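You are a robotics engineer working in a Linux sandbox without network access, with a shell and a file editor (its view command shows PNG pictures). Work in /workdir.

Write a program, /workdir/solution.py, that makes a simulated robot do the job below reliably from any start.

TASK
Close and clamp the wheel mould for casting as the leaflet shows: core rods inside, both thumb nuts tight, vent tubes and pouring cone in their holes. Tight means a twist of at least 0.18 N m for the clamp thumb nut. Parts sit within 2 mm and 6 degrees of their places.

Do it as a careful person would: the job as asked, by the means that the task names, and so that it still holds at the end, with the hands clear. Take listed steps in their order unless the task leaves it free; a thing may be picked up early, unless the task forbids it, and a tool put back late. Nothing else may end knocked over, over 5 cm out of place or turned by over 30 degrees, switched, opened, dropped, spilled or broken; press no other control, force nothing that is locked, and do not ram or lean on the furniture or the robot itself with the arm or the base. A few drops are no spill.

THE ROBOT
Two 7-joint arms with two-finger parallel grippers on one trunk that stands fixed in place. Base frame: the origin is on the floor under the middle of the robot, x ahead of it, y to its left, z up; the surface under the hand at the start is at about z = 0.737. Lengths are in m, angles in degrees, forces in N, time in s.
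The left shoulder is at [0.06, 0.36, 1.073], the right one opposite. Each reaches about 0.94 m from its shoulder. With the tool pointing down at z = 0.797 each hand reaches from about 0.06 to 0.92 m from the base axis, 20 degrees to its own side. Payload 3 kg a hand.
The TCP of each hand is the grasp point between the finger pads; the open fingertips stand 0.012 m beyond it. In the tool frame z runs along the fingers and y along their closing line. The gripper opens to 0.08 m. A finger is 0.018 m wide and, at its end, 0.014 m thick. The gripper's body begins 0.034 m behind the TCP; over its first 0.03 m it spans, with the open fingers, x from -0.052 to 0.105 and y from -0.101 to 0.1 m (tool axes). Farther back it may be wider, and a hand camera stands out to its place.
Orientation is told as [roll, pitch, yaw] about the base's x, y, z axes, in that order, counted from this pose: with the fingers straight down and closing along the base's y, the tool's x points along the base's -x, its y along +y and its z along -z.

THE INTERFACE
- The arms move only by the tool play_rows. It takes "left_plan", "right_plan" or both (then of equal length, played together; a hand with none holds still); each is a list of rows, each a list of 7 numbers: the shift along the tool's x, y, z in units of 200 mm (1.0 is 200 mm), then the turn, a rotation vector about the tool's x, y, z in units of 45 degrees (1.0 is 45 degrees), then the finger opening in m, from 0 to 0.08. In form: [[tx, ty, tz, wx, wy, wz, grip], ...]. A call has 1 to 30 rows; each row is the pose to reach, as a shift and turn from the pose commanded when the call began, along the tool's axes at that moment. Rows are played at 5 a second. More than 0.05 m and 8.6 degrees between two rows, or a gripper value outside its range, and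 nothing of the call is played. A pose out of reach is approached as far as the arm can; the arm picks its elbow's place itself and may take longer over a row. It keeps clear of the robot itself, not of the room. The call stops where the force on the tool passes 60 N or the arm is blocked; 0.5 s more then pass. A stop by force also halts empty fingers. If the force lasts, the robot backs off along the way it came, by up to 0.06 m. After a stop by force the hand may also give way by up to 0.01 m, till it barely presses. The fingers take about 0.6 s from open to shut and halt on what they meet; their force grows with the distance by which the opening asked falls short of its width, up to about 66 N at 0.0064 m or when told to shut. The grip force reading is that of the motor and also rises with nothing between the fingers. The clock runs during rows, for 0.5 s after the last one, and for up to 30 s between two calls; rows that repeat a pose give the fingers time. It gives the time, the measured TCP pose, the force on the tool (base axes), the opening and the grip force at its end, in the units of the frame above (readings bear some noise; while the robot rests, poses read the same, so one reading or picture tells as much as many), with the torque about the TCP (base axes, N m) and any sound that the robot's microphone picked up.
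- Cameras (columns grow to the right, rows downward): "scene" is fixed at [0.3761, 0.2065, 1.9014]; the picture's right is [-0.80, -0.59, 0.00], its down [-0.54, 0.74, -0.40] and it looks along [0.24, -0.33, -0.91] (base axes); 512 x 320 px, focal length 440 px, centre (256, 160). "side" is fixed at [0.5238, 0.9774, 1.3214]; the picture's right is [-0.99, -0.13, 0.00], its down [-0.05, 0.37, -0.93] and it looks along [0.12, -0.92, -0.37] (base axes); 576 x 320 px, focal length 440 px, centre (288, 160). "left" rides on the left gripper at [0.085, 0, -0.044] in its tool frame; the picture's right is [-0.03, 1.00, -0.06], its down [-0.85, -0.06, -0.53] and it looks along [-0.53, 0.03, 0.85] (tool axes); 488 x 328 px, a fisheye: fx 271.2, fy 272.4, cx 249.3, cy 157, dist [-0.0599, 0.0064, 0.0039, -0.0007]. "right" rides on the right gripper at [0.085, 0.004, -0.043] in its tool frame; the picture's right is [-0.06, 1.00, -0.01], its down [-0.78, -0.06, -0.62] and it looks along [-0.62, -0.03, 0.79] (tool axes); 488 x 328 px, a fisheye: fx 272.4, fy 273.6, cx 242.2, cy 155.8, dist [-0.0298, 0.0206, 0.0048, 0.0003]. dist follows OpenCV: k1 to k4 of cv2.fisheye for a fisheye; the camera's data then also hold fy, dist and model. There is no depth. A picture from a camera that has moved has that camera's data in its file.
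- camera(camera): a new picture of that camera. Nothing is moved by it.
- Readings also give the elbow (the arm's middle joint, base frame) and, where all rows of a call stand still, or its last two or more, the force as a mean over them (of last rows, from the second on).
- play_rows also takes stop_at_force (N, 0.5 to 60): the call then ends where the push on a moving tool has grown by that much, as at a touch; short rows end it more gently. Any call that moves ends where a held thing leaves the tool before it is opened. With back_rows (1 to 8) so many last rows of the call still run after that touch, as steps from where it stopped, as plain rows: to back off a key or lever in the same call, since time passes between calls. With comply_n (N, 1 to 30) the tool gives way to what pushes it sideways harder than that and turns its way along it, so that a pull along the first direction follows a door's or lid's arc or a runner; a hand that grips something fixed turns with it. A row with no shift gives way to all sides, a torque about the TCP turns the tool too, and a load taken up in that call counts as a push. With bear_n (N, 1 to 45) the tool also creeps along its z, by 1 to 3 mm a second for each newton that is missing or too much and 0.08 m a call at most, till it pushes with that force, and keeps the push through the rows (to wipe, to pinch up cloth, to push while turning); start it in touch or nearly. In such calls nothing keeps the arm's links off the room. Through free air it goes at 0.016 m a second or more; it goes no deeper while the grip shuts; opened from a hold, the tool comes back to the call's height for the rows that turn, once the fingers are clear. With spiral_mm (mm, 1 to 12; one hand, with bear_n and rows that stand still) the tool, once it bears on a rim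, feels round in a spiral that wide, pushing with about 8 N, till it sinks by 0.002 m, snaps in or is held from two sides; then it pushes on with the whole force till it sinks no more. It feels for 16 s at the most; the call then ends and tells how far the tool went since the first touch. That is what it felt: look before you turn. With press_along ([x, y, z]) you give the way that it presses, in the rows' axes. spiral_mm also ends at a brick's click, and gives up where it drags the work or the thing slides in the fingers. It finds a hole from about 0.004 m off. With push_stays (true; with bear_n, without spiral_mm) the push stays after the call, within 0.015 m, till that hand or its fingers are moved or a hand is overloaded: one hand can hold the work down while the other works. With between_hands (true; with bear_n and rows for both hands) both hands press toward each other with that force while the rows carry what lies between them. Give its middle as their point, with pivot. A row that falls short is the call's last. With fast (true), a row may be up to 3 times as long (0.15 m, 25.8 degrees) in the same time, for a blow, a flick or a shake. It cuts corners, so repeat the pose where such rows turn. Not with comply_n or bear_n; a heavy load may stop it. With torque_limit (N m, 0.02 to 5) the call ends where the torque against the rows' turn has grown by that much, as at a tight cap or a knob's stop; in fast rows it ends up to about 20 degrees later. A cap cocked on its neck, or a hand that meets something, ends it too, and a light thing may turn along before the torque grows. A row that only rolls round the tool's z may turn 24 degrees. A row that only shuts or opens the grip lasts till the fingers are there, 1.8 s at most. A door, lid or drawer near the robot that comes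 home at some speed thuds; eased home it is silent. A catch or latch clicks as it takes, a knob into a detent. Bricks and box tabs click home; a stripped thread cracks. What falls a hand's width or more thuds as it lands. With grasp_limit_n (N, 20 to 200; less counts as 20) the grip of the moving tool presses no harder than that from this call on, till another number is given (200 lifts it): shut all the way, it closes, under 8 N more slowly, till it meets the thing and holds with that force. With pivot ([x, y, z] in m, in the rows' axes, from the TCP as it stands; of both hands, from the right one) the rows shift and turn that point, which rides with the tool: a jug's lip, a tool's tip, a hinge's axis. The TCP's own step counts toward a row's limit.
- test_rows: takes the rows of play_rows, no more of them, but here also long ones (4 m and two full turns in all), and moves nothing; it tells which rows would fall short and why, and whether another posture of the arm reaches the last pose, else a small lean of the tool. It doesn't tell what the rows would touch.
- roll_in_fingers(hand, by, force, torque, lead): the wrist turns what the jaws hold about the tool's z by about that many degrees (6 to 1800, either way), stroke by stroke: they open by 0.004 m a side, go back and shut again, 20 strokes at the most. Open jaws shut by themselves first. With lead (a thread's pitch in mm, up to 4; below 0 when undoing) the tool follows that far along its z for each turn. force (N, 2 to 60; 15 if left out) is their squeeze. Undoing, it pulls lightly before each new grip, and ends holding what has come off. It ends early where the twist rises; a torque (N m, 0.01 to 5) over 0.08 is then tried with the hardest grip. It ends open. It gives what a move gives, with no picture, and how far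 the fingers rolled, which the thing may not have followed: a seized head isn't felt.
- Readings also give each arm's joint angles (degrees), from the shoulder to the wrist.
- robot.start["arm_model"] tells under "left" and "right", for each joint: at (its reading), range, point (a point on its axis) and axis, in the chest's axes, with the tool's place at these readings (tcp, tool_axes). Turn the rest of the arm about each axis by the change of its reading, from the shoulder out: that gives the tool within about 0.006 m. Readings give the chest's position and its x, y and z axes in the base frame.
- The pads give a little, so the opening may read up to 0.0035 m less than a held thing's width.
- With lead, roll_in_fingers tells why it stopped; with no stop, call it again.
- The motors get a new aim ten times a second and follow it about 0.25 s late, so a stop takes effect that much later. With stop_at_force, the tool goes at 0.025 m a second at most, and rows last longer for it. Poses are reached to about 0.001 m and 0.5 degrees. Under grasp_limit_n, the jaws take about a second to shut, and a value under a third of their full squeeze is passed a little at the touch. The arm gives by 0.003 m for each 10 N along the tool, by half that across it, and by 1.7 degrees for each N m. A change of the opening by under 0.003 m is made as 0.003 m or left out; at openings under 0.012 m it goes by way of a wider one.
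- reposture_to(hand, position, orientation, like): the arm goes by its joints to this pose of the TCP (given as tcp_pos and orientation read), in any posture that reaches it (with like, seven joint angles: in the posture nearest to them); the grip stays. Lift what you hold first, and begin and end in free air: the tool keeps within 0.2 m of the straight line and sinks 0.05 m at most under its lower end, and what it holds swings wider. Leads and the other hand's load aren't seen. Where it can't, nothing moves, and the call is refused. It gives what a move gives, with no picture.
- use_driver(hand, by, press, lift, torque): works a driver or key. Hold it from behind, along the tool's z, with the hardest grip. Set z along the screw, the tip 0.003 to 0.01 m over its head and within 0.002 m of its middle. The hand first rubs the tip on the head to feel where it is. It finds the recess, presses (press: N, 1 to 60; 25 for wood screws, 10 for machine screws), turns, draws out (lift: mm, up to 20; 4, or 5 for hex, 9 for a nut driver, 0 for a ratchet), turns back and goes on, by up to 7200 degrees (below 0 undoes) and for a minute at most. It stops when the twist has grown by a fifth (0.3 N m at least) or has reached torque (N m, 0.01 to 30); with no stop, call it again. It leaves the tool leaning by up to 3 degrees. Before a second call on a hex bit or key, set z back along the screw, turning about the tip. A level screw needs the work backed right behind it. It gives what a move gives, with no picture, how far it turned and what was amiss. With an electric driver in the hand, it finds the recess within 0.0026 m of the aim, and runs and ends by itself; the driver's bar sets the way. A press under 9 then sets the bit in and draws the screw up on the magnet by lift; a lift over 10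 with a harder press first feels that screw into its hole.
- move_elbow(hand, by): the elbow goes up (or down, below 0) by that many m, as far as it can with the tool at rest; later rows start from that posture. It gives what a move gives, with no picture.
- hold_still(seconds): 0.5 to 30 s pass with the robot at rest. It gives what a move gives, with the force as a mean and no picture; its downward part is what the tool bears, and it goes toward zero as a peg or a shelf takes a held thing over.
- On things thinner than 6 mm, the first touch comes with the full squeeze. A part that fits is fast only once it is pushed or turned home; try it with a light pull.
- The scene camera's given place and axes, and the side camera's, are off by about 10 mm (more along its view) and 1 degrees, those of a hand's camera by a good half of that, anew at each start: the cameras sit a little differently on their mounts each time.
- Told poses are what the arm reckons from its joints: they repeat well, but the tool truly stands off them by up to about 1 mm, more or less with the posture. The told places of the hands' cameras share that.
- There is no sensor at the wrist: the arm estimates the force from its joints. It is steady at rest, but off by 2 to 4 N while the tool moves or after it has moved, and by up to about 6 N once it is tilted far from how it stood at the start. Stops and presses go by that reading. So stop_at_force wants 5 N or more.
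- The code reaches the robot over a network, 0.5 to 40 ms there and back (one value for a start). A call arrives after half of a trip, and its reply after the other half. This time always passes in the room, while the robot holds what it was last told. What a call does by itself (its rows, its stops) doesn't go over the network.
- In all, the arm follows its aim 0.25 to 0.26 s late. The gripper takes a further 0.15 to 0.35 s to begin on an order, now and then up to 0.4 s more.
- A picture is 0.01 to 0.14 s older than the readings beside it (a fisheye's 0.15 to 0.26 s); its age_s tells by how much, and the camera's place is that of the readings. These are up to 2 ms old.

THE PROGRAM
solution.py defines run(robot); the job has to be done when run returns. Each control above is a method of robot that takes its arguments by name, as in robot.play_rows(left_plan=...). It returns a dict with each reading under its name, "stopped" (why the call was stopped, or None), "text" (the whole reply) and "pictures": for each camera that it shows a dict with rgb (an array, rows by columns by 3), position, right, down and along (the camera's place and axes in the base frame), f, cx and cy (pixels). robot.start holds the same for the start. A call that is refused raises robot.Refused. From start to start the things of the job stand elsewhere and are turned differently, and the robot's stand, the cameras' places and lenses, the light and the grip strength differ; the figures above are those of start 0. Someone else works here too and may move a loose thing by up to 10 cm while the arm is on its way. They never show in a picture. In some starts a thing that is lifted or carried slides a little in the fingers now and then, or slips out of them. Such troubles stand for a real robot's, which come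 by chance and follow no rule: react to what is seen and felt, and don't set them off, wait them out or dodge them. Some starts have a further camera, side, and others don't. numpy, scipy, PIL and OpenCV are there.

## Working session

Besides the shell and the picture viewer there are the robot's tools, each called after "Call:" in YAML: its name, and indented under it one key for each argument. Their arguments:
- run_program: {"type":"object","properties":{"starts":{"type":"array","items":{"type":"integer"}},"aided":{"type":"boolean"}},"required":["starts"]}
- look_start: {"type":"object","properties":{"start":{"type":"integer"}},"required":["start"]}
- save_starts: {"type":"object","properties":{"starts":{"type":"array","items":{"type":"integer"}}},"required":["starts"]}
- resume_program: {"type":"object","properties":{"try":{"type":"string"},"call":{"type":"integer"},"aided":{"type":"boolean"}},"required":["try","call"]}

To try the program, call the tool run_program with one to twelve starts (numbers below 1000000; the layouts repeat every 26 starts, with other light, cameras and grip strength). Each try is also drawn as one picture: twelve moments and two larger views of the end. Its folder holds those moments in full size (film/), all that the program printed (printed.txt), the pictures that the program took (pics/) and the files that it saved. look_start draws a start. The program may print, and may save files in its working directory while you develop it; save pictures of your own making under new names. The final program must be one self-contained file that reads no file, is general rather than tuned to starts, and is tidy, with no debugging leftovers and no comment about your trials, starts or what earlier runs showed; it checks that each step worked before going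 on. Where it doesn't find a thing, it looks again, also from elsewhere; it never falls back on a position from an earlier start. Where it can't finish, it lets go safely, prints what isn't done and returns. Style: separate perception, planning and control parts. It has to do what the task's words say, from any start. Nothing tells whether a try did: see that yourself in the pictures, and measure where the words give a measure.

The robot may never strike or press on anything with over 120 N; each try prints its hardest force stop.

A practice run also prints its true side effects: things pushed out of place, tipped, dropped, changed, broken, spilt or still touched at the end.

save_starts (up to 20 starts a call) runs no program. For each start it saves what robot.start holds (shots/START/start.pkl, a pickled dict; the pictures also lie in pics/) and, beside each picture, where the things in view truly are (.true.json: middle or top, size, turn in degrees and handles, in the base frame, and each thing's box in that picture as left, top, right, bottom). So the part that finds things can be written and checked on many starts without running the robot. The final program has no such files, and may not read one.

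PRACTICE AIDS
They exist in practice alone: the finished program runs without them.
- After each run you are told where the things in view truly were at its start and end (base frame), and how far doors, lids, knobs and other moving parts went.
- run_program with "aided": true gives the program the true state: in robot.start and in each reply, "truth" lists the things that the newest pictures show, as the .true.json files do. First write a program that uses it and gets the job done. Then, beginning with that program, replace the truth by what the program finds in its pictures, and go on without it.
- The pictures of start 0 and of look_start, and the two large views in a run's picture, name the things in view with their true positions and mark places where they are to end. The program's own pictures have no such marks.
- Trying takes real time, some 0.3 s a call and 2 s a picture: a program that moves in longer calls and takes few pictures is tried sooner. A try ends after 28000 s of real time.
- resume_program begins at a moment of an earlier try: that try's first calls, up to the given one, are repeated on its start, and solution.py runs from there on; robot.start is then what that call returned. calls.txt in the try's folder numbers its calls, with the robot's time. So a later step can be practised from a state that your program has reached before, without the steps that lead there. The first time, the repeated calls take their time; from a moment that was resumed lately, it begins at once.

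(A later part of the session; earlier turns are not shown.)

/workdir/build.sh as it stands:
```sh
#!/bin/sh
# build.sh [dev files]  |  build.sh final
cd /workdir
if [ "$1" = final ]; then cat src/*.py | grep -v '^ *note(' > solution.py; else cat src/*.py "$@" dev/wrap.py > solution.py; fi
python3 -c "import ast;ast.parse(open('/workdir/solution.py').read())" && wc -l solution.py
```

```bash
cd /workdir && cat src/40_plan.py src/50_arm.py
```

```text
# ======================================================================================================
# Planning: what an arm reaches, what a hand would touch, and how to take each part
# ======================================================================================================

def tool_pose(origin, yaw, lean=0.0):
    """The tool with its camera looking toward `yaw` and its fingers leaning that way by `lean`."""
    return frame(rotation(yaw * UP) @ rotation([0, -lean, 0]) @ FINGERS_DOWN, origin)


class Reach:
    """The limits of one arm: how far it stretches and how far its wrist turns."""

    def __init__(self, start, side):
        model = start["arm_model"][side]
        points, along = np.array(model["point"]), np.array(model["tool_axes"][2])
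        self.outward = 1 if side == "left" else -1
        self.shoulder = np.array(start["chest position"]) + points[0] @ np.array(start["chest axes"])
        self.length = np.linalg.norm(points[3] - points[0]) + np.linalg.norm(points[4] - points[3])
        hand = np.array(model["tcp"]) - points[4]
        self.hand_length, self.wrist_offset = hand @ along, np.linalg.norm(np.cross(hand, along))

    def spare(self, pose):
        """How much farther the arm could stretch at a pose."""
        along, ray = pose[:3, 2], pose[:3, 3] - self.shoulder
        wrist = ray - self.hand_length * along - self.wrist_offset * unit(ray - (ray @ along) * along)
        return self.length - np.linalg.norm(wrist)

    def easy_yaw(self, point):
        """The yaw in the middle of the wrist's range: somewhat inward from looking away from the shoulder."""
        return bearing(point - self.shoulder) - 40 * self.outward

    def angles(self, pose):
        """A pose's tilt about the base's x and y, and its yaw as the wrist would reach it."""
        tilt, middle = swing(UP, -pose[:3, 2]), self.easy_yaw(pose[:3, 3])
        yaw = bearing(-(rotation(-tilt) @ pose[:3, 0]))
        return np.array([tilt[0], tilt[1], middle + wrapped(yaw - middle)])

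    @staticmethod
    def axes(angles):
        return rotation([angles[0], angles[1], 0]) @ rotation(angles[2] * UP) @ FINGERS_DOWN

    def wrist_turn(self, pose):
        """How far the hand is turned anticlockwise from the middle of the wrist's range."""
        return self.angles(pose)[2] - self.easy_yaw(pose[:3, 3])

    def allows(self, pose):
        across = self.outward * (self.shoulder[1] - pose[1, 3])
        return self.spare(pose) > 0.008 and abs(self.wrist_turn(pose)) < 122 and across < pose[0, 3] + 0.03

    def nearest(self, pose):
        """A pose, drawn toward the shoulder as far as it takes to reach it."""
        while self.spare(pose) < 0.01:
            pose = shifted(pose, 0.005 * unit((self.shoulder - pose[:3, 3]) * [1, 1, 0]))
        return pose


HAND_BODY = [Block((-30, -102, -120), (30, 102, -35)), Block((-54, -20, -120), (0, 20, -44)),
             Block((70, -20, -100), (100, 20, -44)), Block((30, -20, -110), (116, 20, -58)),
             Block((-60, -60, -260), (60, 60, -110))]
HAND_CORNERS = np.vstack([block.skin(1000) for block in HAND_BODY]) * MM

# How far down a standing part the fingertips may reach, and where a lying one is taken, in millimetres from its foot.
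FINGERTIP_LEVEL = {PINK_HALF: 7.5, BLUE_HALF: 4.0, PLATE: 1.7, NUT: 3.0, ROD: 18.0, TUBE: 37.0, CONE: 33.0}
SIDE_GRIP_LEVEL = {ROD: 1.0, TUBE: 14.0, CONE: 8.5}
PITCHES = (0, 7, -7, 14, -14, 20, -20, 25, -25, 28, -28, 31, -31, 35, -35, 40, -40)
MARGINS = (12 * MM, 6 * MM)

# A grip: the tool's pose and its way out in the part's frame, the width gripped, and the fingers' opening round it.
Grip = namedtuple("Grip", "hold way_out width opening")
# One hand's move of a part from one pose to another. A part that lies is picked up by the other hand first.
Move = namedtuple("Move", "cost side part grip start goal pickup", defaults=[None] * 6)
NO_MOVE = Move(np.inf)


def cheapest(moves):
    return min([NO_MOVE, *moves], key=lambda move: move.cost)


def guises(shape, pose):
    """The poses in which a part looks just the same."""
    return [pose @ upright((0, 0, 0), yaw) for yaw in range(0, 360, 8 if shape.round else 180)]


def grip_on(part, pitch, margin, along=0.0):
    """A grip from above that closes along the part's y and leans about it."""
    fingertip = (12 * np.cos(np.radians(pitch)) + 9 * abs(np.sin(np.radians(pitch)))) * MM
    place = np.array([along, 0, FINGERTIP_LEVEL[part.shape]]) * part.size + fingertip * UP
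    width = 2 * part.shape.half_width * part.size
    return Grip(tool_pose(place, 0, pitch), UP, width, width + margin)


def side_grip(part, margin):
    """A grip on the lower end of a rod, a tube or the cone's stem, with the fingertips just past its axis."""
    width = 2 * (STEM_RADIUS if part.shape is CONE else part.shape.half_width) * part.size
    hold = tool_pose((-11.7 * MM, 0, SIDE_GRIP_LEVEL[part.shape] * part.size), 0, 90)
    return Grip(hold, -hold[:3, 2], width, width + margin)


def is_side_grip(grip):
    return grip.way_out[2] < 0.5


def clearance(tool, opening, obstacles):
    """The least room between the hand and the obstacles' points on a straight way down to a pose."""
    obstacles = obstacles[np.linalg.norm((obstacles - tool[:3, 3])[:, :2], axis=1) < 0.22]
    local = transform(inverse(tool), np.vstack([obstacles - rise * UP for rise in (0, 0.02, 0.05)])) / MM
    local = local[(local[:, 2] < 25) & (np.abs(local[:, :2]) < 130).all(1)]
    return min(block.distance(local).min(initial=99) for block in HAND_BODY + finger_blocks(opening + 2 * MM)) * MM


def pose_cost(reach, tool, opening, around):
    """How awkward a pose is for an arm; infinite where it is out of reach or the hand has no room."""
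    if not (reach.allows(tool) and reach.allows(shifted(tool, 0.1 * UP))) or tool[2, 2] > -0.6:
        return np.inf
    fingertips = transform(tool, [(x * 9 * MM, y * (opening / 2 + 14 * MM), 12 * MM) for x in BOTH for y in BOTH])
    if fingertips[:, 2].min() < around.floor - 0.5 * MM:
        return np.inf
    room = min(clearance(tool, opening, around.points), transform(tool, HAND_CORNERS)[:, 2].min() - around.floor)
    if room < around.leeway:
        return np.inf
    from_straight = reach.wrist_turn(tool) - 25 * reach.outward
    return 4 * MM / min(room, 12 * MM) + (from_straight / 100) ** 2 + 0.01 / min(reach.spare(tool), 0.2)


def easiest(poses, reach, grip, around):
    """Of some poses of a part, the one that suits an arm and a grip best, with its cost."""
    costs = [pose_cost(reach, pose @ grip.hold, grip.opening, around) for pose in poses]
    return (min(costs), poses[np.argmin(costs)]) if poses else (np.inf, None)


def plan_carry(part, goals, reaches, around, pitches):
    """The best arm and grip from above to take a part to one of the goals."""
    best, starts = NO_MOVE, guises(part.shape, part.pose)
    offsets = (0.0,) if part.shape.round else (0.0, 15.0, -15.0, 30.0, -30.0)
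    for margin, along, pitch, (side, reach) in itertools.product(MARGINS, offsets, pitches, reaches.items()):
        grip, ends = grip_on(part, pitch, margin, along), []
        cost = abs(pitch) / 5 + abs(along) / 6 + 2 * MARGINS.index(margin)
        for choices in (starts, goals):
            if cost < best.cost:
                more, pose = easiest(choices, reach, grip, around)
                cost, ends = cost + more, [*ends, pose]
        best = cheapest([best, Move(cost, side, part, grip, *ends)])
    return best


def plan_hand_over(part, goals, reaches, around):
    """The best way for one hand to pick up a lying part, and for the other to take it on to one of the goals."""
    moves, grip = [], grip_on(part, 0, MARGINS[0])
    for giver, taker in itertools.permutations(reaches):
        onward, goal = easiest(goals, reaches[taker], grip, around)
        for sign, margin in itertools.product(BOTH if part.shape.slender else (1,), MARGINS):
            axis, first = sign * part.pose[:3, 2], side_grip(part, margin)
            across = unit(np.cross(UP, axis))
            start = frame(np.column_stack([np.cross(across, axis), across, axis]),
                          part.middle - part.shape.height / 2 * part.size * axis)
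            cost = onward + easiest([start], reaches[giver], first, around)[0] + 2 * MARGINS.index(margin)
            moves.append(Move(cost, taker, part, grip, None, goal, Move(cost, giver, part, first, start)))
    return cheapest(moves)


def plan_move(part, goals, reaches, around, pitches=PITCHES):
    goals = [pose for goal in goals for pose in guises(part.shape, goal)]
    if part.shape in INSERTS and tilt_of(part.pose) > 42:
        return plan_hand_over(part, goals, reaches, around)
    return plan_carry(part, goals, reaches, around, pitches)


def plan_drag(part, reaches, around):
    """How to slide a part toward more room with the shut fingers on its top. This also tips a nut off its rim."""
    skin = part.skin()
    walls = KDTree(around.points[around.points[:, 2] > skin[:, 2].min() + 2 * MM])
    ways = [heading(yaw) for yaw in range(0, 360, 15)]
    if part.shape is NUT and not part.stands:
        ways = [heading(bearing(sign * part.pose[:3, 2])) for sign in BOTH]
    way = max(ways, key=lambda way: sum(np.sqrt(walls.query(skin + far * MM * way)[0].min()) for far in (5, 10, 15, 20)))
    top = upright(skin[skin[:, 2] > skin[:, 2].max() - MM].mean(0))
    moves = []
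    for (side, reach), off, yaw in itertools.product(reaches.items(), (0, 4, 7), range(0, 360, 15)):
        tool = top @ tool_pose(off * MM * way + 12 * MM * UP, yaw)
        grip = Grip(inverse(part.pose) @ tool, part.pose[2, :3], 0.0, 0.0)
        moves.append(Move(pose_cost(reach, tool, 0, around) + off / 4, side, part, grip, part.pose,
                          shifted(part.pose, 0.02 * way)))
    return cheapest(moves)


def free_spots(part, scene):
    """Poses on the near half of the mat in which a part can be put down, those next to the bed first."""
    mat = scene.mat
    spots = grid(mat.pose @ upright((-0.35 * mat.half_depth, 0, 0)), 0.065, mat.half_length - 0.07, 0.03).reshape(-1, 3)
    room = KDTree(scene.around(part).points[:, :2]).query(spots[:, :2])[0]
    room = np.minimum(room - part.shape.half_length * part.size, 0.05)
    order = np.argsort(np.linalg.norm(spots - scene.bed.origin, axis=1) - 5 * room)
    return [frame(mat.pose[:3, :3], spot) for spot in spots[order][room[order] > 0.012][:16]]


def plan_put_down(load, grip, reach, scene):
    """Where a hand can get rid of its load. What is held from the side is laid flat."""
    lie = np.eye(4)
    if is_side_grip(grip):
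        lie = frame(rotation([0, 90, 0]), (-grip.hold[2, 3], 0, 0))
    for spot in free_spots(load, scene):
        poses = [shifted(pose @ lie, 3 * MM * UP) for pose in guises(load.shape, spot)]
        cost, pose = easiest(poses, reach, grip, scene.around())
        if cost < np.inf:
            return pose
    raise Setback(f"there is no room to put the {load.shape.name} down")


def plan_step(parts, goal, reaches, scene):
    """The next move toward getting one of some like parts to a goal, and its kind: fit, aside or drag.

    A part that lies in the goal's way comes first. Where no grip serves both ends, the part is put down on a free
    spot, or else a neighbour is, or else it is dragged clear.
    """
    def direct(part, *ignored):
        return plan_move(part, [goal], reaches, scene.around(part, *ignored), (0,) if part.shape is NUT else PITCHES)

    def aside(part, spots, *ignored):
        return plan_move(part, spots, reaches, scene.around(part, *ignored))

    def choices():
        yield "fit", cheapest(map(direct, parts))
        for part in parts:
            stages = (spot for spot in free_spots(part, scene) if direct(part.at(spot), part).side)
            stages = list(itertools.islice(stages, 4))
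            yield "aside", aside(part, stages)
            for other in scene.loose:
                if 0 < np.linalg.norm(other.origin - part.origin) < 0.16 and aside(part, stages, other).side:
                    spots = free_spots(other, scene)
                    spots = [spot for spot in spots if np.linalg.norm(spot[:3, 3] - part.origin) > 0.16]
                    yield "aside", aside(other, spots[:4])
        yield "drag", cheapest(plan_drag(part, reaches, scene.around(part)) for part in parts)

    parts = [part for part in parts if np.linalg.norm((part.middle - goal[:3, 3])[:2]) < 0.05] or parts
    for kind, move in choices():
        if move.side:
            return kind, move
    raise Setback(f"there is no room to take the {parts[0].shape.name}")


# ======================================================================================================
# Control: moving an arm, and what a hand does with a part
# ======================================================================================================

class Arm:
    """One arm with its gripper and camera. Rows count from the aim, the pose that was last commanded."""

    ROW_SHIFT, ROW_TURN, ROWS_A_CALL = 0.035, 7.5, 30

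    def __init__(self, robot, side, readings):
        self.robot, self.side, self.readings = robot, side, readings
        self.reach = Reach(robot.start, side)
        self.offset = np.zeros(3)
        self.aim, self.opening = self.pose, 0.08
        self.told_mounts = [inverse(self.pose) @ told_pose(robot.start["pictures"][side])]
        self.mount = Mount(self.told_mounts[0])

    def reading(self, name):
        return np.array(self.readings[f"{self.side}_{name}"], float)

    @property
    def pose(self):
        axes = Rotation.from_euler("xyz", self.reading("orientation"), degrees=True).as_matrix() @ FINGERS_DOWN
        return frame(axes, self.reading("tcp_pos") + self.offset)

    @property
    def gap(self):
        return float(self.reading("finger_gap"))

    def call(self, control, **arguments):
        reply = getattr(self.robot, control)(**arguments)
        self.readings.update({name: value for name, value in reply.items() if name.startswith(("left_", "right_"))})
        return reply

    def play(self, poses, **options):
        """Play poses as the rows of one call. Tells whether they were played to the end."""
        steps = [inverse(self.aim) @ pose for pose in poses]
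        rows = [[*(step[:3, 3] / 0.2), *(rotation_vector(step[:3, :3]) / 45), self.opening] for step in steps]
        reply = self.call("play_rows", **{f"{self.side}_plan": np.array(rows).tolist()}, **options)
        astray = np.linalg.norm((self.pose - poses[-1])[:3, 3]) > 0.008
        done = not (reply["stopped"] or astray or "out of reach" in reply["text"])
        self.aim = poses[-1] if done and "bear_n" not in options else self.pose
        return done

    def path(self, stations, stride):
        """Poses from the aim through the stations, turning the way that the wrist can follow."""
        poses, here = [], self.aim
        for there in stations:
            first, last = self.reach.angles(here), self.reach.angles(there)
            way = there[:3, 3] - here[:3, 3]
            turn = np.linalg.norm((last - first)[:2]) + abs(last[2] - first[2])
            count = int(max(np.linalg.norm(way) / stride, turn / self.ROW_TURN)) + 1
            for share in np.linspace(0, 1, count + 1)[1:]:
                poses.append(frame(Reach.axes(first + share * (last - first)), here[:3, 3] + share * way))
            here = there
        return poses

    def move(self, *stations, stride=ROW_SHIFT, rest=0, **options):
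        """Go through the stations. Tells whether the arm got there without being stopped."""
        poses = self.path(stations, stride) + [stations[-1]] * rest
        return all(self.play(poses[first:first + self.ROWS_A_CALL], **options)
                   for first in range(0, len(poses), self.ROWS_A_CALL))

    def travel(self, goal, level):
        """Go up to a level, across, and down to a goal."""
        level = max(level, min(goal[2, 3], self.aim[2, 3]))
        stations = [at_height(pose, max(level, pose[2, 3])) for pose in (self.aim, goal)]
        if not self.move(*stations, goal, rest=4):
            raise Setback(f"the {self.side} arm was stopped on its way")

    def settle(self, goal, point, off, askew):
        """Trim the aim till the tool is less than `off` and `askew` from a goal, judged at a point of its load.

        The motors pass over very small steps, so each trim goes by way of a little detour upward. As each
        landing scatters, later trims are smaller.
        """
        for attempt in range(7):
            mend = goal @ inverse(self.pose)
            turn, shift = rotation_vector(mend[:3, :3]), (transform(mend, point) - point) * [1, 1, attempt == 0]
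            turning = np.linalg.norm(turn * [0.4, 0.4, 1]) > askew
            if np.linalg.norm(shift * [1, 1, 0.15]) < off * (1 + 0.15 * attempt) and not turning:
                break
            gain = 1.0 if np.linalg.norm(shift) > 1.2 * MM else 0.7 / (1 + 0.3 * attempt)
            aim = shifted(turned(self.aim, gain * turn * turning, point), gain * shift)
            detour = shifted(turned(aim, 3 * UP * turning, point), 6 * MM * UP)
            self.play([detour, detour, shifted(aim, 3 * MM * UP), aim, aim])

    def advance(self, shift, force=7.0, stride=1.3 * MM):
        """Go straight on by a shift, or till something is touched. Tells how much of the way is left."""
        goal, way = shifted(self.aim, shift), unit(shift)
        if self.move(goal, stride=stride, stop_at_force=force):
            return 0.0
        left = (goal - self.aim)[:3, 3] @ way
        self.aim = shifted(goal, -left * way)
        return left

    def rise(self, height, stride=0.01):
        """Go straight up into free air, where the measured pose shows where the aim is."""
        self.move(shifted(self.aim, height * UP), stride=stride, rest=2)
        miss = inverse(self.aim) @ self.pose
        if np.linalg.norm(miss[:3, 3]) > 1.5 * MM or np.linalg.norm(rotation_vector(miss[:3, :3])) > 0.9:
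            self.aim = self.pose

    def raise_elbow(self):
        """Undo the elbow's sideways drift, by which the forearm would rub on the upper arm when they fold."""
        for _ in range(3):
            if abs(self.reading("joint angles")[2]) > 25:
                self.call("move_elbow", hand=self.side, by=0.15)

    def set_opening(self, opening, **options):
        self.opening = float(np.clip(opening, 0, 0.08))
        self.play([self.aim] * 3, **options)

    def look(self):
        """A picture of the hand's camera. The tool's and the camera's readings are averaged, as both are noisy."""
        picture = self.robot.camera(camera=self.side)["pictures"][self.side]
        camera = shifted(told_pose(picture), self.offset)
        self.told_mounts.append(inverse(self.pose) @ camera)
        tool = camera @ inverse(np.mean(self.told_mounts, axis=0))
        return View(picture, self.mount, shifted(tool, (self.pose[:3, 3] - tool[:3, 3]) / 2), self.gap)
```

```bash
cd /workdir && cat src/55_hand.py
```

```text
class Search:
    """Where a hole may lie against where it was seen. A camera judges less well along x, the way it looks."""

    def __init__(self):
        self.places = grid(np.eye(4), 3 * MM, 3 * MM, 0.1 * MM)
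        self.chance = (1 + ((self.places / [0.9 * MM, 0.55 * MM, 1]) ** 2).sum(2)) ** -3

    def best(self):
        return self.places.reshape(-1, 3)[cv2.GaussianBlur(self.chance, (0, 0), 2.2).argmax()]

    def missed(self, place):
        distance = np.linalg.norm((self.places - place)[..., :2], axis=2)
        self.chance *= 1 - 0.75 * np.exp(-(distance / (0.38 * MM)) ** 4)


def least_rise(idle, loaded):
    """How far the latest torque readings surely lie over the idle ones, given their noise."""
    return max(np.mean(loaded[-count:]) - np.mean(idle) - 0.1 * np.sqrt(1 / count + 1 / len(idle))
               for count in range(1, min(len(loaded), 12) + 1))


class Hand(Arm):
    """An arm that knows the scene and handles its parts. The load is told in the tool's frame."""

    THREAD_LEAD = 1.0 * MM / 360
    PECKS = 24
    CALIBRATION = ((30, 0, 160, 0, 0), (40, 0, 95, 0, 0), (60, 0, 105, 0, 25), (0, 0, 100, 0, -20),
                   (0, -20, 95, -30, 0), (0, 30, 95, 90, 0), (-20, 10, 95, 155, 0))

    def __init__(self, robot, side, readings, scene):
        super().__init__(robot, side, readings)
        self.scene, self.load, self.grip = scene, None, None

    def call(self, control, **arguments):
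        reply = super().call(control, **arguments)
        if self.load and not self.opening and ("left the tool" in reply["text"] or not self.holds()):
            load, self.load = self.load, None
            raise Setback(f"the {load.shape.name} slipped out of the fingers")
        return reply

    def holds(self):
        return -4 * MM < self.gap - self.grip.width < 1.5 * MM and self.gap > 1.5 * MM

    def level(self, *tools):
        """The height at which the hand and its load pass over everything."""
        points = np.vstack([HAND_CORNERS, 0.014 * UP] + ([self.load.skin()] if self.load else []))
        return self.scene.top() + 0.012 - min((points @ tool[2, :3]).min() for tool in tools)

    def over(self, tool):
        return self.reach.nearest(at_height(tool, max(tool[2, 3], self.level(tool))))

    def go(self, tool):
        self.travel(tool, self.level(self.aim, tool))

    def view_from(self, tool):
        self.go(self.over(tool))
        return self.look()

    def park(self):
        """Wait in line with the mat's end, as near to the robot as the arm folds easily."""
        mat = self.scene.mat.pose
        place = transform(mat, (0, 0.38 * self.reach.outward, 0.24))
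        place += mat[:3, 0] * (0.45 - place[0]) / mat[0, 0]
        if np.linalg.norm(place - self.aim[:3, 3]) > 0.04:
            self.raise_elbow()
            self.go(tool_pose(place, 0))

    def calibrate(self, bed, size_doubt):
        """Look at the bed from many sides, to learn how the camera sits."""
        views, inward, self.mount.pose = [], -self.reach.outward, self.told_mounts[0]
        for ahead, aside, height, yaw, lean in self.CALIBRATION:
            place = bed.origin + np.array([ahead, aside * inward, height]) * MM
            views.append(self.view_from(tool_pose(place, yaw * inward, lean)))
            calibrate(bed, views, 30, (8, 6, 4, 3, 2, 2), size_doubt)
        share = calibrate(bed, views, 0, (2, 2, 2), size_doubt)
        note(self.side, 'calibrated', round(share, 2), bed.origin / MM, bed.size / MM, err(bed))
        if share < 0.5:
            raise Setback(f"the {self.side} camera does not show the bed clearly")

    def measure_mould(self, tool):
        """Find the mould anew, as it slides easily, from over the pose in which the hand will work on it."""
        scene, views = self.scene, []
        for height, span in ((0.03, 14), (0.0, 0)):
            views.append(self.view_from(shifted(self.over(tool), height * UP)))
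            share = fit(scene.mould, views, scene.things(), spread(5, 0.4, 0.02, 4), span, (8, 5, 3, 2, 2))
        if share < 0.4:
            raise Setback("the mould is not where it was")
        for part in scene.mould:
            if not part.shape.round:
                fit([part], views, scene.things(), spread(0.3, 0.1, 0.02, 0.3), 0, (2, 2))
        note('  mould', round(share, 2), *[(p.shape.name[:4], err(p)) for p in scene.mould if not p.shape.round])
        return views

    def locate(self, part, grip):
        """Look at a loose part from two places, side by side over it."""
        tool, start = self.over(part.pose @ grip.hold), part.pose
        views = [self.view_from(shifted(tool, aside * tool[:3, 1])) for aside in (0.045, -0.045)]
        share = fit([part], views, self.scene.things(), doubt_of(part, 3), 8)
        note('  located', round(share, 2), err(part), (part.origin - start[:3, 3]) / MM)
        if share < 0.4 or np.linalg.norm(part.origin - start[:3, 3]) > 0.012:
            raise Setback(f"the {part.shape.name} is not where it was")
        return views

    def close_on(self, part, force):
        self.set_opening(0, grasp_limit_n=force)
        if not self.holds():
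            raise Mishap(f"the fingers missed the {part.shape.name}")

    def reach_in(self, tool, way_out, beyond=0.0):
        """Go straight in to a pose. Going `beyond` it sets the fingertips on what a part lies on."""
        length = (self.aim - tool)[:3, 3] @ way_out
        left = self.advance(-(length + beyond) * way_out, stride=(2 if beyond else 4) * MM)
        note('  reached', round(left / MM, 1), self.reading('contact_force'))
        if left > (beyond + 2.5 * MM if beyond else MM):
            raise Mishap(f"the {self.side} hand touched something on its way in")
        self.move(self.aim)

    def grasp(self, part, grip):
        """Close the fingers on a part, looking at it again and again on the way there."""
        views, things, self.grip = self.locate(part, grip), self.scene.things(), grip
        way_out = part.pose[:3, :3] @ grip.way_out
        clear = (((part.skin() - (part.pose @ grip.hold)[:3, 3]) @ way_out).max() + 0.022) * way_out
        self.set_opening(grip.opening)
        self.go(shifted(part.pose @ grip.hold, clear))
        views.append(self.look())
        fit([part], views, things, doubt_of(part, 1), 0, (3, 2, 2))
        note('  hover', round(support([part], views[-1:], things), 2), err(part))
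        if support([part], views[-1:], things) < 0.3:
            raise Setback(f"the {part.shape.name} is not where it was")
        tool = part.pose @ grip.hold
        self.settle(shifted(tool, clear), tool[:3, 3] + clear, 0.4 * MM, 0.4)
        self.reach_in(tool, way_out, 4 * MM * is_side_grip(grip))
        fit([part], views + [self.look()], things, doubt_of(part, 1), 0, (2, 2))
        self.close_on(part, 20 if part.shape in RUBBER else 40)
        note('  gripped', err(part), round(self.gap / MM, 1), round(grip.width / MM, 1), self.reading('gripper_force'), self.reading('contact_force'))
        self.load = part.at(inverse(self.pose) @ part.pose)
        if part.shape in RUBBER:
            self.load.squash = min(self.gap / grip.width, 1.0)

    def take(self, move):
        """Grip a loose part and lift it."""
        move.part.pose = move.start
        self.grasp(move.part, move.grip)
        self.scene.loose.remove(move.part)
        self.rise(0.02, 4 * MM)

    def present(self):
        """Hold the load upright from the side, midway between the arms. Tells the part and the hand's body."""
        place, inward = (0.56, 0, self.scene.floor), -90 * self.reach.outward
        self.go(self.over(tool_pose(place, inward)))
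        self.go(self.over(upright(place, inward) @ inverse(self.load.pose)))
        body = Shape("hand", HAND_BODY + finger_blocks(self.gap))
        return self.load.at(self.pose @ self.load.pose), Part(body, self.pose, MM)

    def take_over(self, giver, grip):
        """Take from above what the other hand holds from the side, with the fingers crosswise to its own."""
        part, body = giver.present()
        part.pose = part.pose @ upright((0, 0, 0), 90 * giver.reach.outward)
        part.held = True
        self.scene.fixtures.append(body)
        try:
            self.grasp(part, grip)
        except Setback:
            self.let_go()
            self.park()
            raise
        finally:
            self.scene.fixtures.remove(body)
        giver.let_go(-0.08 * giver.aim[:3, 2])
        giver.park()

    def drag(self, move):
        """Slide a part along under the shut fingers."""
        move.part.pose = move.start
        self.locate(move.part, move.grip)
        self.grip = move.grip
        self.set_opening(0)
        self.go(shifted(move.part.pose @ move.grip.hold, 0.008 * UP))
        if not self.advance(-0.014 * UP):
            raise Mishap(f"the fingers missed the {move.part.shape.name}")
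        bearing_down = shifted(self.aim, -2.5 * MM * UP)
        self.move(bearing_down, rest=2)
        note('  drag', self.reading('contact_force'))
        self.advance((move.goal - move.start)[:3, 3], 20.0, 3 * MM)
        note('  dragged', self.reading('contact_force'))
        self.let_go()

    def check_load(self):
        """See how the load lies in the fingers. Tells the view."""
        load, view, things = self.load, self.look(), self.scene.things()
        part = fit_held(load.at(view.tool @ load.pose), view, things)
        note('  in hand', round(support([part], [view], things), 2), (inverse(load.pose) @ inverse(view.tool) @ part.pose)[:3, 3] / MM, rotation_vector((inverse(load.pose) @ inverse(view.tool) @ part.pose)[:3, :3]), err(part), round(self.gap / MM, 1), 'mould', round(support(self.scene.mould, [view], things + [part]), 2))
        load.pose = inverse(view.tool) @ part.pose
        return view

    def press(self, seat):
        """Lower the load toward its seat till it goes no farther. Tells how far over the seat it stands."""
        height = np.inf
        for force in (7.0, 10.0, 10.0, 10.0):
            self.advance(((seat @ inverse(self.load.pose) - self.aim)[2, 3] - 0.01) * UP, force)
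            before, height = height, (self.pose @ self.load.pose - seat)[2, 3]
            note('    down', (self.pose @ self.load.pose - seat)[:3, 3] / MM, self.reading('contact_force'))
            if before - height < 0.7 * MM or height < 0.7 * MM or self.load.shape is NUT:
                break
        return height

    def insert(self, seat, depth):
        """Put the load into a seat that it enters `depth` higher, by lifting it and trying beside each miss."""
        scene, search, load = self.scene, Search(), self.load
        clear = (depth + (4 if load.shape.round else 3) * MM) * UP
        self.go(shifted(seat @ inverse(load.pose), clear + 0.012 * UP))
        for _ in range(self.PECKS):
            view = self.check_load()
            if evidence(scene.mould, [view], [*scene.things(), load.at(view.tool @ load.pose)]) < -25:
                raise Setback("the mould is not where it was")
            tool = seat @ inverse(load.pose)
            axes = rotation(self.reach.angles(tool)[2] * UP)
            above = shifted(tool, clear + axes @ search.best())
            self.move(shifted(above, 5 * MM * UP), above, stride=4 * MM, rest=1)
            self.settle(above, seat[:3, 3] + clear, 0.2 * MM, 0.6 if load.shape.round else 0.15)
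            note('   peck', _, search.best()[:2] / MM, ((self.pose @ self.load.pose - seat)[:3, 3] @ axes)[:2] / MM, 'depth', round(depth / MM, 1))
            start = self.pose
            if self.press(seat) < (4.5 if load.shape.round else 2.2) * MM:
                return
            for pose in (start, self.pose):
                search.missed((pose @ load.pose - seat)[:3, 3] @ axes)
            self.move(at_height(self.aim, max(above[2, 3], self.aim[2, 3] + 3 * MM)), stride=4 * MM, rest=3)
        raise Setback(f"the {load.shape.name} would not go in")

    def let_go(self, back=None):
        """Open the fingers, draw back if that is asked, and lift the hand. Tells where the load was left."""
        load, self.load = self.load, None
        part = load and Part(load.shape, self.pose @ load.pose, load.size)
        if self.grip:
            self.set_opening(self.grip.opening)
        if back is not None:
            self.move(shifted(self.aim, back), stride=0.01)
        self.rise(max(self.level(self.aim) - self.aim[2, 3], 0.005))
        self.opening, self.grip = 0.08, None
        return part

    def set_down(self, spot):
        """Put the load down on the mat, in the pose of a spot."""
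        spot = shifted(spot, (self.scene.floor - self.load.at(spot).skin()[:, 2].min()) * UP)
        self.go(shifted(spot @ inverse(self.load.pose), 0.015 * UP))
        if not is_side_grip(self.grip):
            self.check_load()
        self.move(shifted(spot @ inverse(self.load.pose), 0.008 * UP), rest=1)
        self.press(spot)
        self.scene.loose.append(self.let_go())

    def roll(self, by, lead=0.0, **options):
        """Turn the tool clockwise about its own axis, sinking by `lead` for each degree."""
        turns = np.linspace(0, by, int(abs(by) / 22) + 2)[1:]
        return self.play([self.aim @ upright(lead * turn * UP, turn) for turn in turns], **options)

    def screw(self, nut, turn):
        """Turn a free-running nut that lies between the fingers, stroke by stroke. The fingers end open."""
        while turn > 10:
            if self.opening:
                self.roll(self.reach.wrist_turn(self.aim) - 90)
                self.close_on(nut, 30)
            stroke = np.clip(self.reach.wrist_turn(self.aim) + 90, 0, turn)
            free = self.roll(stroke, self.THREAD_LEAD, torque_limit=0.4)
            note('    stroke', round(stroke), free, self.reading('wrist_torque')[2], self.reading('contact_force'), true_of(nut)['foot_top_z'])
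            self.set_opening(self.grip.opening)
            turn = turn - stroke if free else 0

    def straddle(self, part, grip):
        """Bring the open fingers round a part of the mould."""
        self.grip = grip
        self.set_opening(grip.opening)
        self.go(shifted(part.pose @ grip.hold, 0.025 * UP))
        self.reach_in(part.pose @ grip.hold, UP)

    def tighten(self, nut, twist):
        """Turn a nut in short strokes till it surely resists with a twist, and then a little more.

        Weak fingers ride over the corners of a tight nut, so each third of the stroke is judged by itself.
        """
        idle, thirds, signs = [], ([], [], []), 0
        for _ in range(36):
            idle.append(self.reading("wrist_torque")[2])
            self.close_on(nut, 200)
            for count, loaded in enumerate(thirds, 1):
                self.roll(20, self.THREAD_LEAD / 2)
                loaded.append(self.reading("wrist_torque")[2])
                firm = loaded[-1] - np.mean(idle) > 2.5 * twist
                if firm:
                    break
            note('    tight', np.array(idle[-2:]), np.array([t[-1] for t in thirds[:count]]), signs, self.reading('gripper_force'), true_of(nut)['yaw'], true_of(nut)['foot_top_z'], true_of(self.scene.bed)['yaw'], self.reading('contact_force'))
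            self.set_opening(self.grip.opening)
            idle.append(self.reading("wrist_torque")[2])
            signs += sum((firm, any(least_rise(idle, loaded) > twist for loaded in thirds[:count])))
            if signs >= 3:
                return
            self.roll(-20 * count)
        raise Setback("a thumb nut does not get tight")
```

```bash
cd /workdir && cat src/60_job.py; cat dev/wrap.py
```

```text
# ======================================================================================================
# The job
# ======================================================================================================

# A step of the leaflet: the part, the part that takes it, the place of its foot there, and the level where it enters.
Step = namedtuple("Step", "shape host seat entry")
CLOSING = [Step(PINK_HALF, BED, (0, 0, BED_FLOOR), FENCE_TOP),
           *[Step(ROD, PINK_HALF, (*sign * CORE[:2], CORE_FLOOR), HUB_HEIGHT) for sign in BOTH],
           Step(BLUE_HALF, PINK_HALF, (0, 0, HALF_HEIGHT), CORE_FLOOR + ROD.height),
           Step(PLATE, BED, (0, 0, BED_FLOOR + 2 * HALF_HEIGHT), STUD_TOP),
           *[Step(NUT, BED, (*sign * STUD[:2], STUD_TOP - 1), STUD_TOP) for sign in BOTH]]
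VENTING = [*[Step(TUBE, BLUE_HALF, (*sign * VENT[:2], VENT_FLOOR), HALF_HEIGHT + PLATE_HEIGHT) for sign in BOTH],
           Step(CONE, BLUE_HALF, (0, 0, VENT_FLOOR), HALF_HEIGHT + PLATE_HEIGHT)]

# Rounds of views for each hand: how far ahead of the mat's middle, how far out, and turned how far outward.
ROUNDS = (((-0.08, 0.08, 0), (0.08, 0.06, -90), (0.05, 0.27, -90), (-0.08, 0.27, 0)),
          ((-0.19, 0.05, -20), (0.02, 0.02, -160), (0.0, 0.17, 45), (-0.04, 0.24, -140), (-0.17, 0.33, 20)),
          ((-0.13, 0.0, -70), (0.04, 0.0, -30), (0.08, 0.15, -150), (-0.13, 0.17, 50), (-0.02, 0.38, -60)))
TABLE_HEIGHT = 0.737
TIGHT = 0.18


class Job:
    """The tasks in their order. After a setback the hands are freed and everything is looked at again."""

    SETBACKS_A_TASK = 7

    def __init__(self, robot):
        self.robot, readings = robot, dict(robot.start)
        self.scene = Scene(Mat(upright((0.65, 0, TABLE_HEIGHT + 0.008)), 0.15, 0.35))
        self.hands = {side: Hand(robot, side, readings, self.scene) for side in ("left", "right")}
        self.reaches = {side: hand.reach for side, hand in self.hands.items()}
        self.other_rounds = itertools.cycle(ROUNDS[1:])
        self.placed, self.done, self.setbacks = {}, set(), Counter()
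        self.tasks = {(self.free_hands,): "free the hands", (self.find_work,): "find the clamp bed",
                      (self.survey,): "find the parts"}
        for step in CLOSING + VENTING:
            self.tasks[self.fit_part, step] = f"fit the {step.shape.name}"
            if step.shape is NUT:
                self.tasks[self.run_down, step] = "run the thumb nut down"
            if step is CLOSING[-1]:
                self.tasks[(self.clamp,)] = "tighten both thumb nuts"
        self.tasks[(self.inspect,)] = "check the finished mould"

    def use(self, side):
        """One hand, with the other out of its way."""
        for hand in self.hands.values():
            if hand.side != side:
                hand.park()
        return self.hands[side]

    def sides_by_distance(self, point):
        return sorted(self.hands, key=lambda side: np.linalg.norm(point - self.reaches[side].shoulder))

    def free_hands(self):
        """Lift the hands clear, and put down what one of them still holds."""
        for hand in sorted(self.hands.values(), key=lambda each: bool(each.load)):
            if hand.load:
                self.use(hand.side).set_down(plan_put_down(hand.load, hand.grip, hand.reach, self.scene))
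            elif hand.grip:
                hand.let_go()

    def find_work(self):
        """Find the mat and the bed, and calibrate both hands on the bed so that they agree there."""
        scene, picture = self.scene, self.robot.camera(camera="scene")["pictures"]["scene"]
        views = [View(picture, Mount(told_pose(picture)), np.eye(4))] + [hand.look() for hand in self.hands.values()]
        scene.mould, mat = [], find_mat(views, scene.mat.pose)
        scene.mat = mat or scene.mat
        for side, aside in (("left", 0.0), ("right", -0.12), ("left", 0.12)):
            view = self.use(side).view_from(tool_pose(transform(scene.mat.pose, (-0.07, aside, 0.18)), 0))
            bed = mat and find_bed(view, mat)
            if bed:
                break
        else:
            raise Setback("the clamp bed is not to be seen")
        scene.mould, (near, far) = [bed], self.sides_by_distance(bed.origin)
        self.use(near).calibrate(bed, 0.03)
        scene.mat = mat._replace(pose=at_height(mat.pose, bed.origin[2]))
        second, twin = self.use(far), bed.at(bed.pose)
        second.calibrate(twin, 1e-5)
        second.offset = bed.origin - twin.origin
        second.aim = shifted(second.aim, second.offset)

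    def look_round(self, poses):
        """Views of the mat, each hand taking those of its own half."""
        views = []
        for side, (ahead, out, yaw) in itertools.product(self.hands, poses):
            outward = self.reaches[side].outward
            pose = self.scene.mat.pose @ tool_pose((ahead, out * outward, 0.176), yaw * outward)
            views.append(self.use(side).view_from(pose))
        return views

    def survey(self):
        """Look over the whole mat, and from elsewhere too if something is missing or a task keeps failing."""
        wanted = [step.shape for step in CLOSING + VENTING if step not in self.placed]
        views = self.look_round(ROUNDS[0])
        if any(self.setbacks[task] > 1 for task in self.pending()) or self.scene.update(views, wanted):
            if BED in self.scene.update(views + self.look_round(next(self.other_rounds)), wanted):
                raise Setback("the mould is not to be seen")

    def fetch(self, step):
        """Take a step's part in a grip that suits its seat. Tells the hand and the seat's pose."""
        scene = self.scene
        host = scene.fitted(step.host)[0]
        for _ in range(6):
            parts = [part for part in scene.loose if part.shape is step.shape]
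            if not parts:
                raise Setback(f"the {step.shape.name} is not to be seen")
            kind, move = plan_step(parts, scene.seat(step), self.reaches, scene)
            note('=====', step.shape.name, move.part.shape.name, kind, move.side, round(move.cost, 1), 'handover' if move.pickup else self.reaches[move.side].angles(move.start @ move.grip.hold).round(), self.reaches[move.side].angles(move.goal @ move.grip.hold).round())
            hand, seat = self.use(move.side), inverse(host.pose) @ move.goal
            if kind == "drag":
                hand.drag(move)
                self.survey()
                continue
            if kind == "fit":
                self.check_inserts(hand.measure_mould(move.goal @ move.grip.hold))
            if move.pickup:
                self.use(move.pickup.side).take(move.pickup)
                hand.take_over(self.hands[move.pickup.side], move.grip)
            else:
                hand.take(move)
            if kind == "fit":
                return hand, host.pose @ seat
            hand.set_down(move.goal)
        raise Setback(f"the {step.shape.name} cannot be taken")

    def accept(self, step, part, views):
        """Count a part to the mould if the views show it in its seat. Tells whether they do."""
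        if is_there(part, views, self.scene.mould):
            self.scene.mould.append(part)
            self.placed[step], self.scene.mishaps = part, 0
        return step in self.placed

    def strike_out(self, step):
        """Take back a step whose part is found missing."""
        self.scene.mould.remove(self.placed.pop(step))
        self.done -= {(self.fit_part, step), (self.run_down, step)}
        raise Setback(f"the {step.shape.name} is not in its place")

    def check_inserts(self, views):
        """See that the rods, the tubes and the cone still stand in their holes, as far as nothing covers them."""
        things = self.scene.things()
        for step, part in self.placed.items():
            if part.shape in INSERTS and sum(map(len, outlines([part], views, things))) > 50:
                if not is_there(part, views, things):
                    self.strike_out(step)

    def fit_part(self, step):
        """Put a part into its seat, unless it has got there already, and see that it is there."""
        scene = self.scene
        part = Part(step.shape, scene.seat(step), scene.bed.size)
        for loose in scene.loose:
            if loose.shape is step.shape and np.linalg.norm(loose.middle - part.middle) < 3 * MM:
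                hand = self.use(self.sides_by_distance(part.origin)[0])
                if self.accept(step, part, hand.measure_mould(tool_pose(part.origin, 0))):
                    scene.loose.remove(loose)
                    return
        hand, part.pose = self.fetch(step)
        hand.insert(part.pose, (step.entry - step.seat[2]) * part.size)
        if step.shape is NUT:
            hand.screw(part, 720)
            part.pose = at_height(part.pose, (hand.pose @ hand.load.pose)[2, 3])
        hand.let_go()
        views = [hand.view_from(hand.aim)]
        fit([*scene.mould, part], views, [*scene.things(), part], spread(5, 0.1, 0.02, 4), 14, (8, 5, 3, 2, 2))
        if not self.accept(step, part, views):
            raise Setback(f"the {step.shape.name} is not in its place")

    def run_down(self, step):
        """Run a nut down to just over the plate."""
        scene, nut = self.scene, self.placed[step]
        hand = self.use("left" if nut.origin[1] > scene.bed.origin[1] else "right")
        nut.pose = upright(nut.origin, hand.reach.easy_yaw(nut.origin))
        grip = grip_on(nut, 0, MARGINS[0])
        for _ in range(3):
            views = hand.measure_mould(nut.pose @ grip.hold)
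            nut.pose = at_height(frame(nut.pose[:3, :3], scene.seat(step)[:3, 3]), nut.origin[2])
            share = fit([nut], views, scene.things(), spread(FIXED, 3, FIXED, FIXED), 8)
            play = nut.origin[2] - scene.fitted(PLATE)[0].to_base(PLATE_HEIGHT * UP)[2]
            note('  nut over plate', round(share, 2), round(play / MM, 2), err(nut), true_of(nut)['foot_top_z'])
            if share < 0.35:
                self.strike_out(step)
            if play < 2.1 * MM:
                return
            hand.straddle(nut, grip)
            hand.screw(nut, (play - 1.5 * MM) / hand.THREAD_LEAD)
            nut.pose = at_height(nut.pose, (hand.pose @ inverse(grip.hold))[2, 3])
            hand.let_go()
        raise Setback("a thumb nut does not run down")

    def clamp(self):
        """Tighten the nuts by turns, each while the other hand holds the far end of the plate."""
        scene = self.scene
        plate = scene.fitted(PLATE)[0]
        for side, other_side in 2 * [("right", "left"), ("left", "right")]:
            worker, helper = self.hands[side], self.use(other_side)
            nut = max(scene.fitted(NUT), key=lambda part: part.origin[1] * worker.reach.outward)
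            plate.pose = max(guises(PLATE, plate.pose), key=lambda pose: pose[:3, 0] @ (nut.origin - plate.origin))
            helper.measure_mould(tool_pose(plate.origin, bearing(plate.pose[:3, 0])))
            helper.straddle(plate, grip_on(plate, 30, 2 * MARGINS[0], -68))
            helper.close_on(plate, 40)
            nut.pose = upright(nut.origin, bearing(-plate.pose[:3, 0]) + 30)
            note('===== tighten', side, err(nut), round(helper.gap / MM, 1))
            worker.straddle(nut, grip_on(nut, 0, MARGINS[0]))
            worker.tighten(nut, TIGHT)
            worker.let_go()
            worker.park()
            helper.let_go()

    def inspect(self):
        bed = self.scene.bed
        hand = self.use(self.sides_by_distance(bed.origin)[0])
        self.check_inserts(hand.measure_mould(tool_pose(bed.origin - (0.02, 0, 0), 0)))

    def pending(self):
        return [task for task in self.tasks if task not in self.done]

    def attempt(self, action, *arguments):
        """Do something, and tell whether it worked."""
        try:
            action(*arguments)
        except (Setback, self.robot.Refused) as setback:
            print(f"Setback: {setback}.")
            note('SETBACK', setback)
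            self.scene.mishaps += isinstance(setback, Mishap)
            return False
        return True

    def work(self):
        """Do the tasks, till all are done or one has failed too often."""
        while self.pending() and max(self.setbacks.values(), default=0) < self.SETBACKS_A_TASK:
            task = self.pending()[0]
            if self.attempt(*task):
                self.done.add(task)
            else:
                self.setbacks[task] += 1
                self.done -= {(self.free_hands,), (self.survey,)}

    def withdraw(self):
        """Let go of everything and take both hands away."""
        if any(self.attempt(self.free_hands) for _ in range(3)):
            self.done.add((self.free_hands,))
        for hand in self.hands.values():
            self.attempt(hand.park)


def run(robot):
    job = Job(robot)
    try:
        job.work()
    finally:
        job.withdraw()
    left = [job.tasks[task] for task in job.pending()]
    print(f"Not done: {', '.join(left)}." if left else "The mould is closed and clamped, with its tubes and cone in.")


import pickle as _pk, time as _tm, traceback as _tb
np.set_printoptions(precision=2, suppress=True, linewidth=250)
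_NOTES = open('notes.txt', 'w')
class Tap:
    """Development only: records every call."""
    def __init__(s, robot):
        if len(robot.start['pictures']) < 3:
            for c in ('left', 'right', 'scene'):
                r = robot.camera(camera=c); robot.start['pictures'].update(r['pictures'])
            robot.start['truth'] = r.get('truth'); robot.start.update({k: v for k, v in robot.hold_still(seconds=0.5).items() if k.startswith(('left_', 'right_', 'chest', 'clock'))})
        s.r = robot; s.start = robot.start; s.Refused = robot.Refused; s.log = [('start', {}, robot.start)]; s.truth = robot.start.get('truth'); s.truths = [s.truth]
    def __getattr__(s, n):
        def f(**kw):
            r = getattr(s.r, n)(**kw); s.log.append((n, kw, r))
            assert r.get('clock', 0) - s.start['clock'] < 2100, 'dev time limit'
            if r.get('truth'):
                s.truth = r['truth']
                if n == 'camera': s.truths.append(s.truth)
            odd = [l for l in r['text'].split('\n') if not l.startswith(('left_', 'right_', 'chest', 'clock', 'taken', 'stops so far', 'hardest', 'left joints', 'right joints'))]
            if odd and ('as much as was asked' not in odd[0] or len(odd) > 1): print(f'   [{len(s.log) - 1}] ! {n}', ' | '.join(odd).replace('the commanded pose is now the measured one', '').replace('(the readings are from after the stop)', '')[:330], file=_NOTES, flush=True)
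            return r
        return f
_SH = {'clamp bed': BED, 'pink mould half': PINK_HALF, 'blue mould half': BLUE_HALF, 'pressure plate': PLATE, 'clamp thumb nut': NUT, 'pouring cone': CONE, 'brass core rod': ROD, 'vent tube': TUBE}
def true_of(part):
    c = [t for t in TAP.truth or [] if _SH.get(t['name']) is part.shape]
    return min(c, key=lambda t: np.linalg.norm(t['centre'] - part.middle), default=dict(centre=part.middle, yaw=0, tilt=0, foot_top_z=[0, 0], none=1))
def err(part):
    t = true_of(part)
    if 'none' in t: return '@%.1f,%.1f,%.1f' % tuple(part.origin / MM)
    d = (part.middle - t['centre']) / MM
    return 'e%.1f,%.1f,%.1f' % (d[0], d[1], (part.skin()[:, 2].min() - t['foot_top_z'][0]) / MM) + ('' if part.shape.round else ',y%.1f' % wrapped(bearing(part.pose[:3, 0]) - t['yaw'], 180)) + (f",t{t['tilt']}/{tilt_of(part.pose):.0f}" if t['tilt'] else '')
def note(*a):
    print(f"[{len(TAP.log) - 1} t={[r['clock'] for _, _, r in TAP.log if 'clock' in r][-1]:.0f}]", *[' '.join(map(str, x)) if isinstance(x, tuple) else round(x, 3) if isinstance(x, float) else x for x in a], file=_NOTES, flush=True)
_run = run
def run(robot):
    global TAP
    TAP = Tap(robot); t = _tm.process_time()
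    try:
        _run(TAP)
    except Exception:
        print(_tb.format_exc()); raise
    finally:
        if type(robot).__name__ != 'Replay':
            for n, k, r in TAP.log:
                if n == 'camera': r['pictures'][k['camera']]['rgb'] = None
            _pk.dump(TAP.log, open('log.pkl', 'wb'))
        print('cpu', round(_tm.process_time() - t))
_fw = Job.find_work
def _find_work(job):
    _fw(job); s = max(job.hands, key=lambda s: np.abs(job.hands[s].offset).sum())
    _pk.dump(({k: h.mount.pose for k, h in job.hands.items()}, job.hands[s].offset, job.scene.bed.pose, job.scene.bed.size, s), open('calib.pkl', 'wb'))
Job.find_work = _find_work
```

```bash
cd /workdir && cat tools/ed.py; grep -h ' result ' runs/03[01]*/notes.txt | python3 -c "
import sys,re
import numpy as np
R=[]
for l in sys.stdin:
    m=re.search(r'result ([\d.]+) \[(.*?)\] ([\d.]+)',l)
    R.append([float(m[1]),*map(float,m[2].split()),float(m[3])])
R=np.array(R); print(len(R))
print('share',np.percentile(R[:,0],[0,1,5,25,50]))
print('z',np.percentile(R[:,3],[0,.5,1,5,50,95,99,99.5,100]))
print('xy',np.percentile(np.hypot(R[:,1],R[:,2]),[50,95,99,100]))
print(R[np.argsort(R[:,3])[:10]]); print(R[np.argsort(-R[:,3])[:6]]); print(R[np.argsort(R[:,0])[:10]])
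"; ./build.sh final; awk 'length>120{print FILENAME":"FNR": "length}' solution.py; python3 -m pyflakes solution.py 2>&1 | head; python3 -m pycodestyle --max-line-length=120 solution.py 2>&1 | head
```

```text
def sub(p,*pairs):
    s=open(p).read()
    for a,b in zip(pairs[::2],pairs[1::2]):
        assert s.count(a)==1,(p,a,s.count(a)); s=s.replace(a,b)
    open(p,'w').write(s)
def cut(p,a,b,new):
    s=open(p).read(); i=s.index(a); j=s.index(b,i) if b else len(s); open(p,'w').write(s[:i]+new+s[j:])
384
share [0.61 0.69 0.73 0.83 0.89]
z [-4.68    -1.4255  -1.3419  -0.91     0.115    1.4285   1.9417   2.03105
  2.26   ]
xy [0.28044595 0.71694618 0.94790923 1.35871263]
[[ 0.83 -0.08 -0.33 -4.68  0.1 ]
 [ 0.98  0.33  0.49 -1.7   0.1 ]
 [ 0.9   0.05 -0.08 -1.4   0.  ]
 [ 0.88  0.   -0.08 -1.4   0.1 ]
 [ 0.92  0.03 -0.2  -1.33  0.  ]
 [ 0.94  0.22 -0.29 -1.3   0.2 ]
 [ 0.89 -0.06 -0.02 -1.19  0.1 ]
 [ 0.84  0.08  0.17 -1.18  0.1 ]
 [ 0.92 -0.02 -0.24 -1.17  0.1 ]
 [ 0.83  0.07 -0.13 -1.17  0.  ]]
[[ 0.77  0.16  0.86  2.26  0.4 ]
 [ 0.76 -0.22 -0.51  2.15  0.  ]
 [ 0.72 -0.75  0.39  2.02  0.3 ]
 [ 0.89 -0.38  0.36  1.95  0.1 ]
 [ 0.9  -0.15  0.15  1.94  0.2 ]
 [ 0.87 -0.58  0.1   1.87  0.1 ]]
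[[ 0.61  0.03  0.21  0.75  0.3 ]
 [ 0.65 -0.01 -0.64  0.77  0.1 ]
 [ 0.69  0.2  -0.42  0.52  0.3 ]
 [ 0.69  0.15 -0.18  0.48  0.3 ]
 [ 0.69  0.16  0.58 -0.04  0.1 ]
 [ 0.69  0.22  1.03  1.84  0.5 ]
 [ 0.7  -0.09 -0.05  0.35  0.4 ]
 [ 0.7  -0.28 -0.11  1.41  0.2 ]
 [ 0.71 -0.05 -0.51  0.72  0.3 ]
 [ 0.71 -0.41  0.2   0.9   0.1 ]]
1816 solution.py
solution.py:557: 121
solution.py:658: 128
solution.py:1091: 121
python3.13: No module named pyflakes
python3.13: No module named pycodestyle
```

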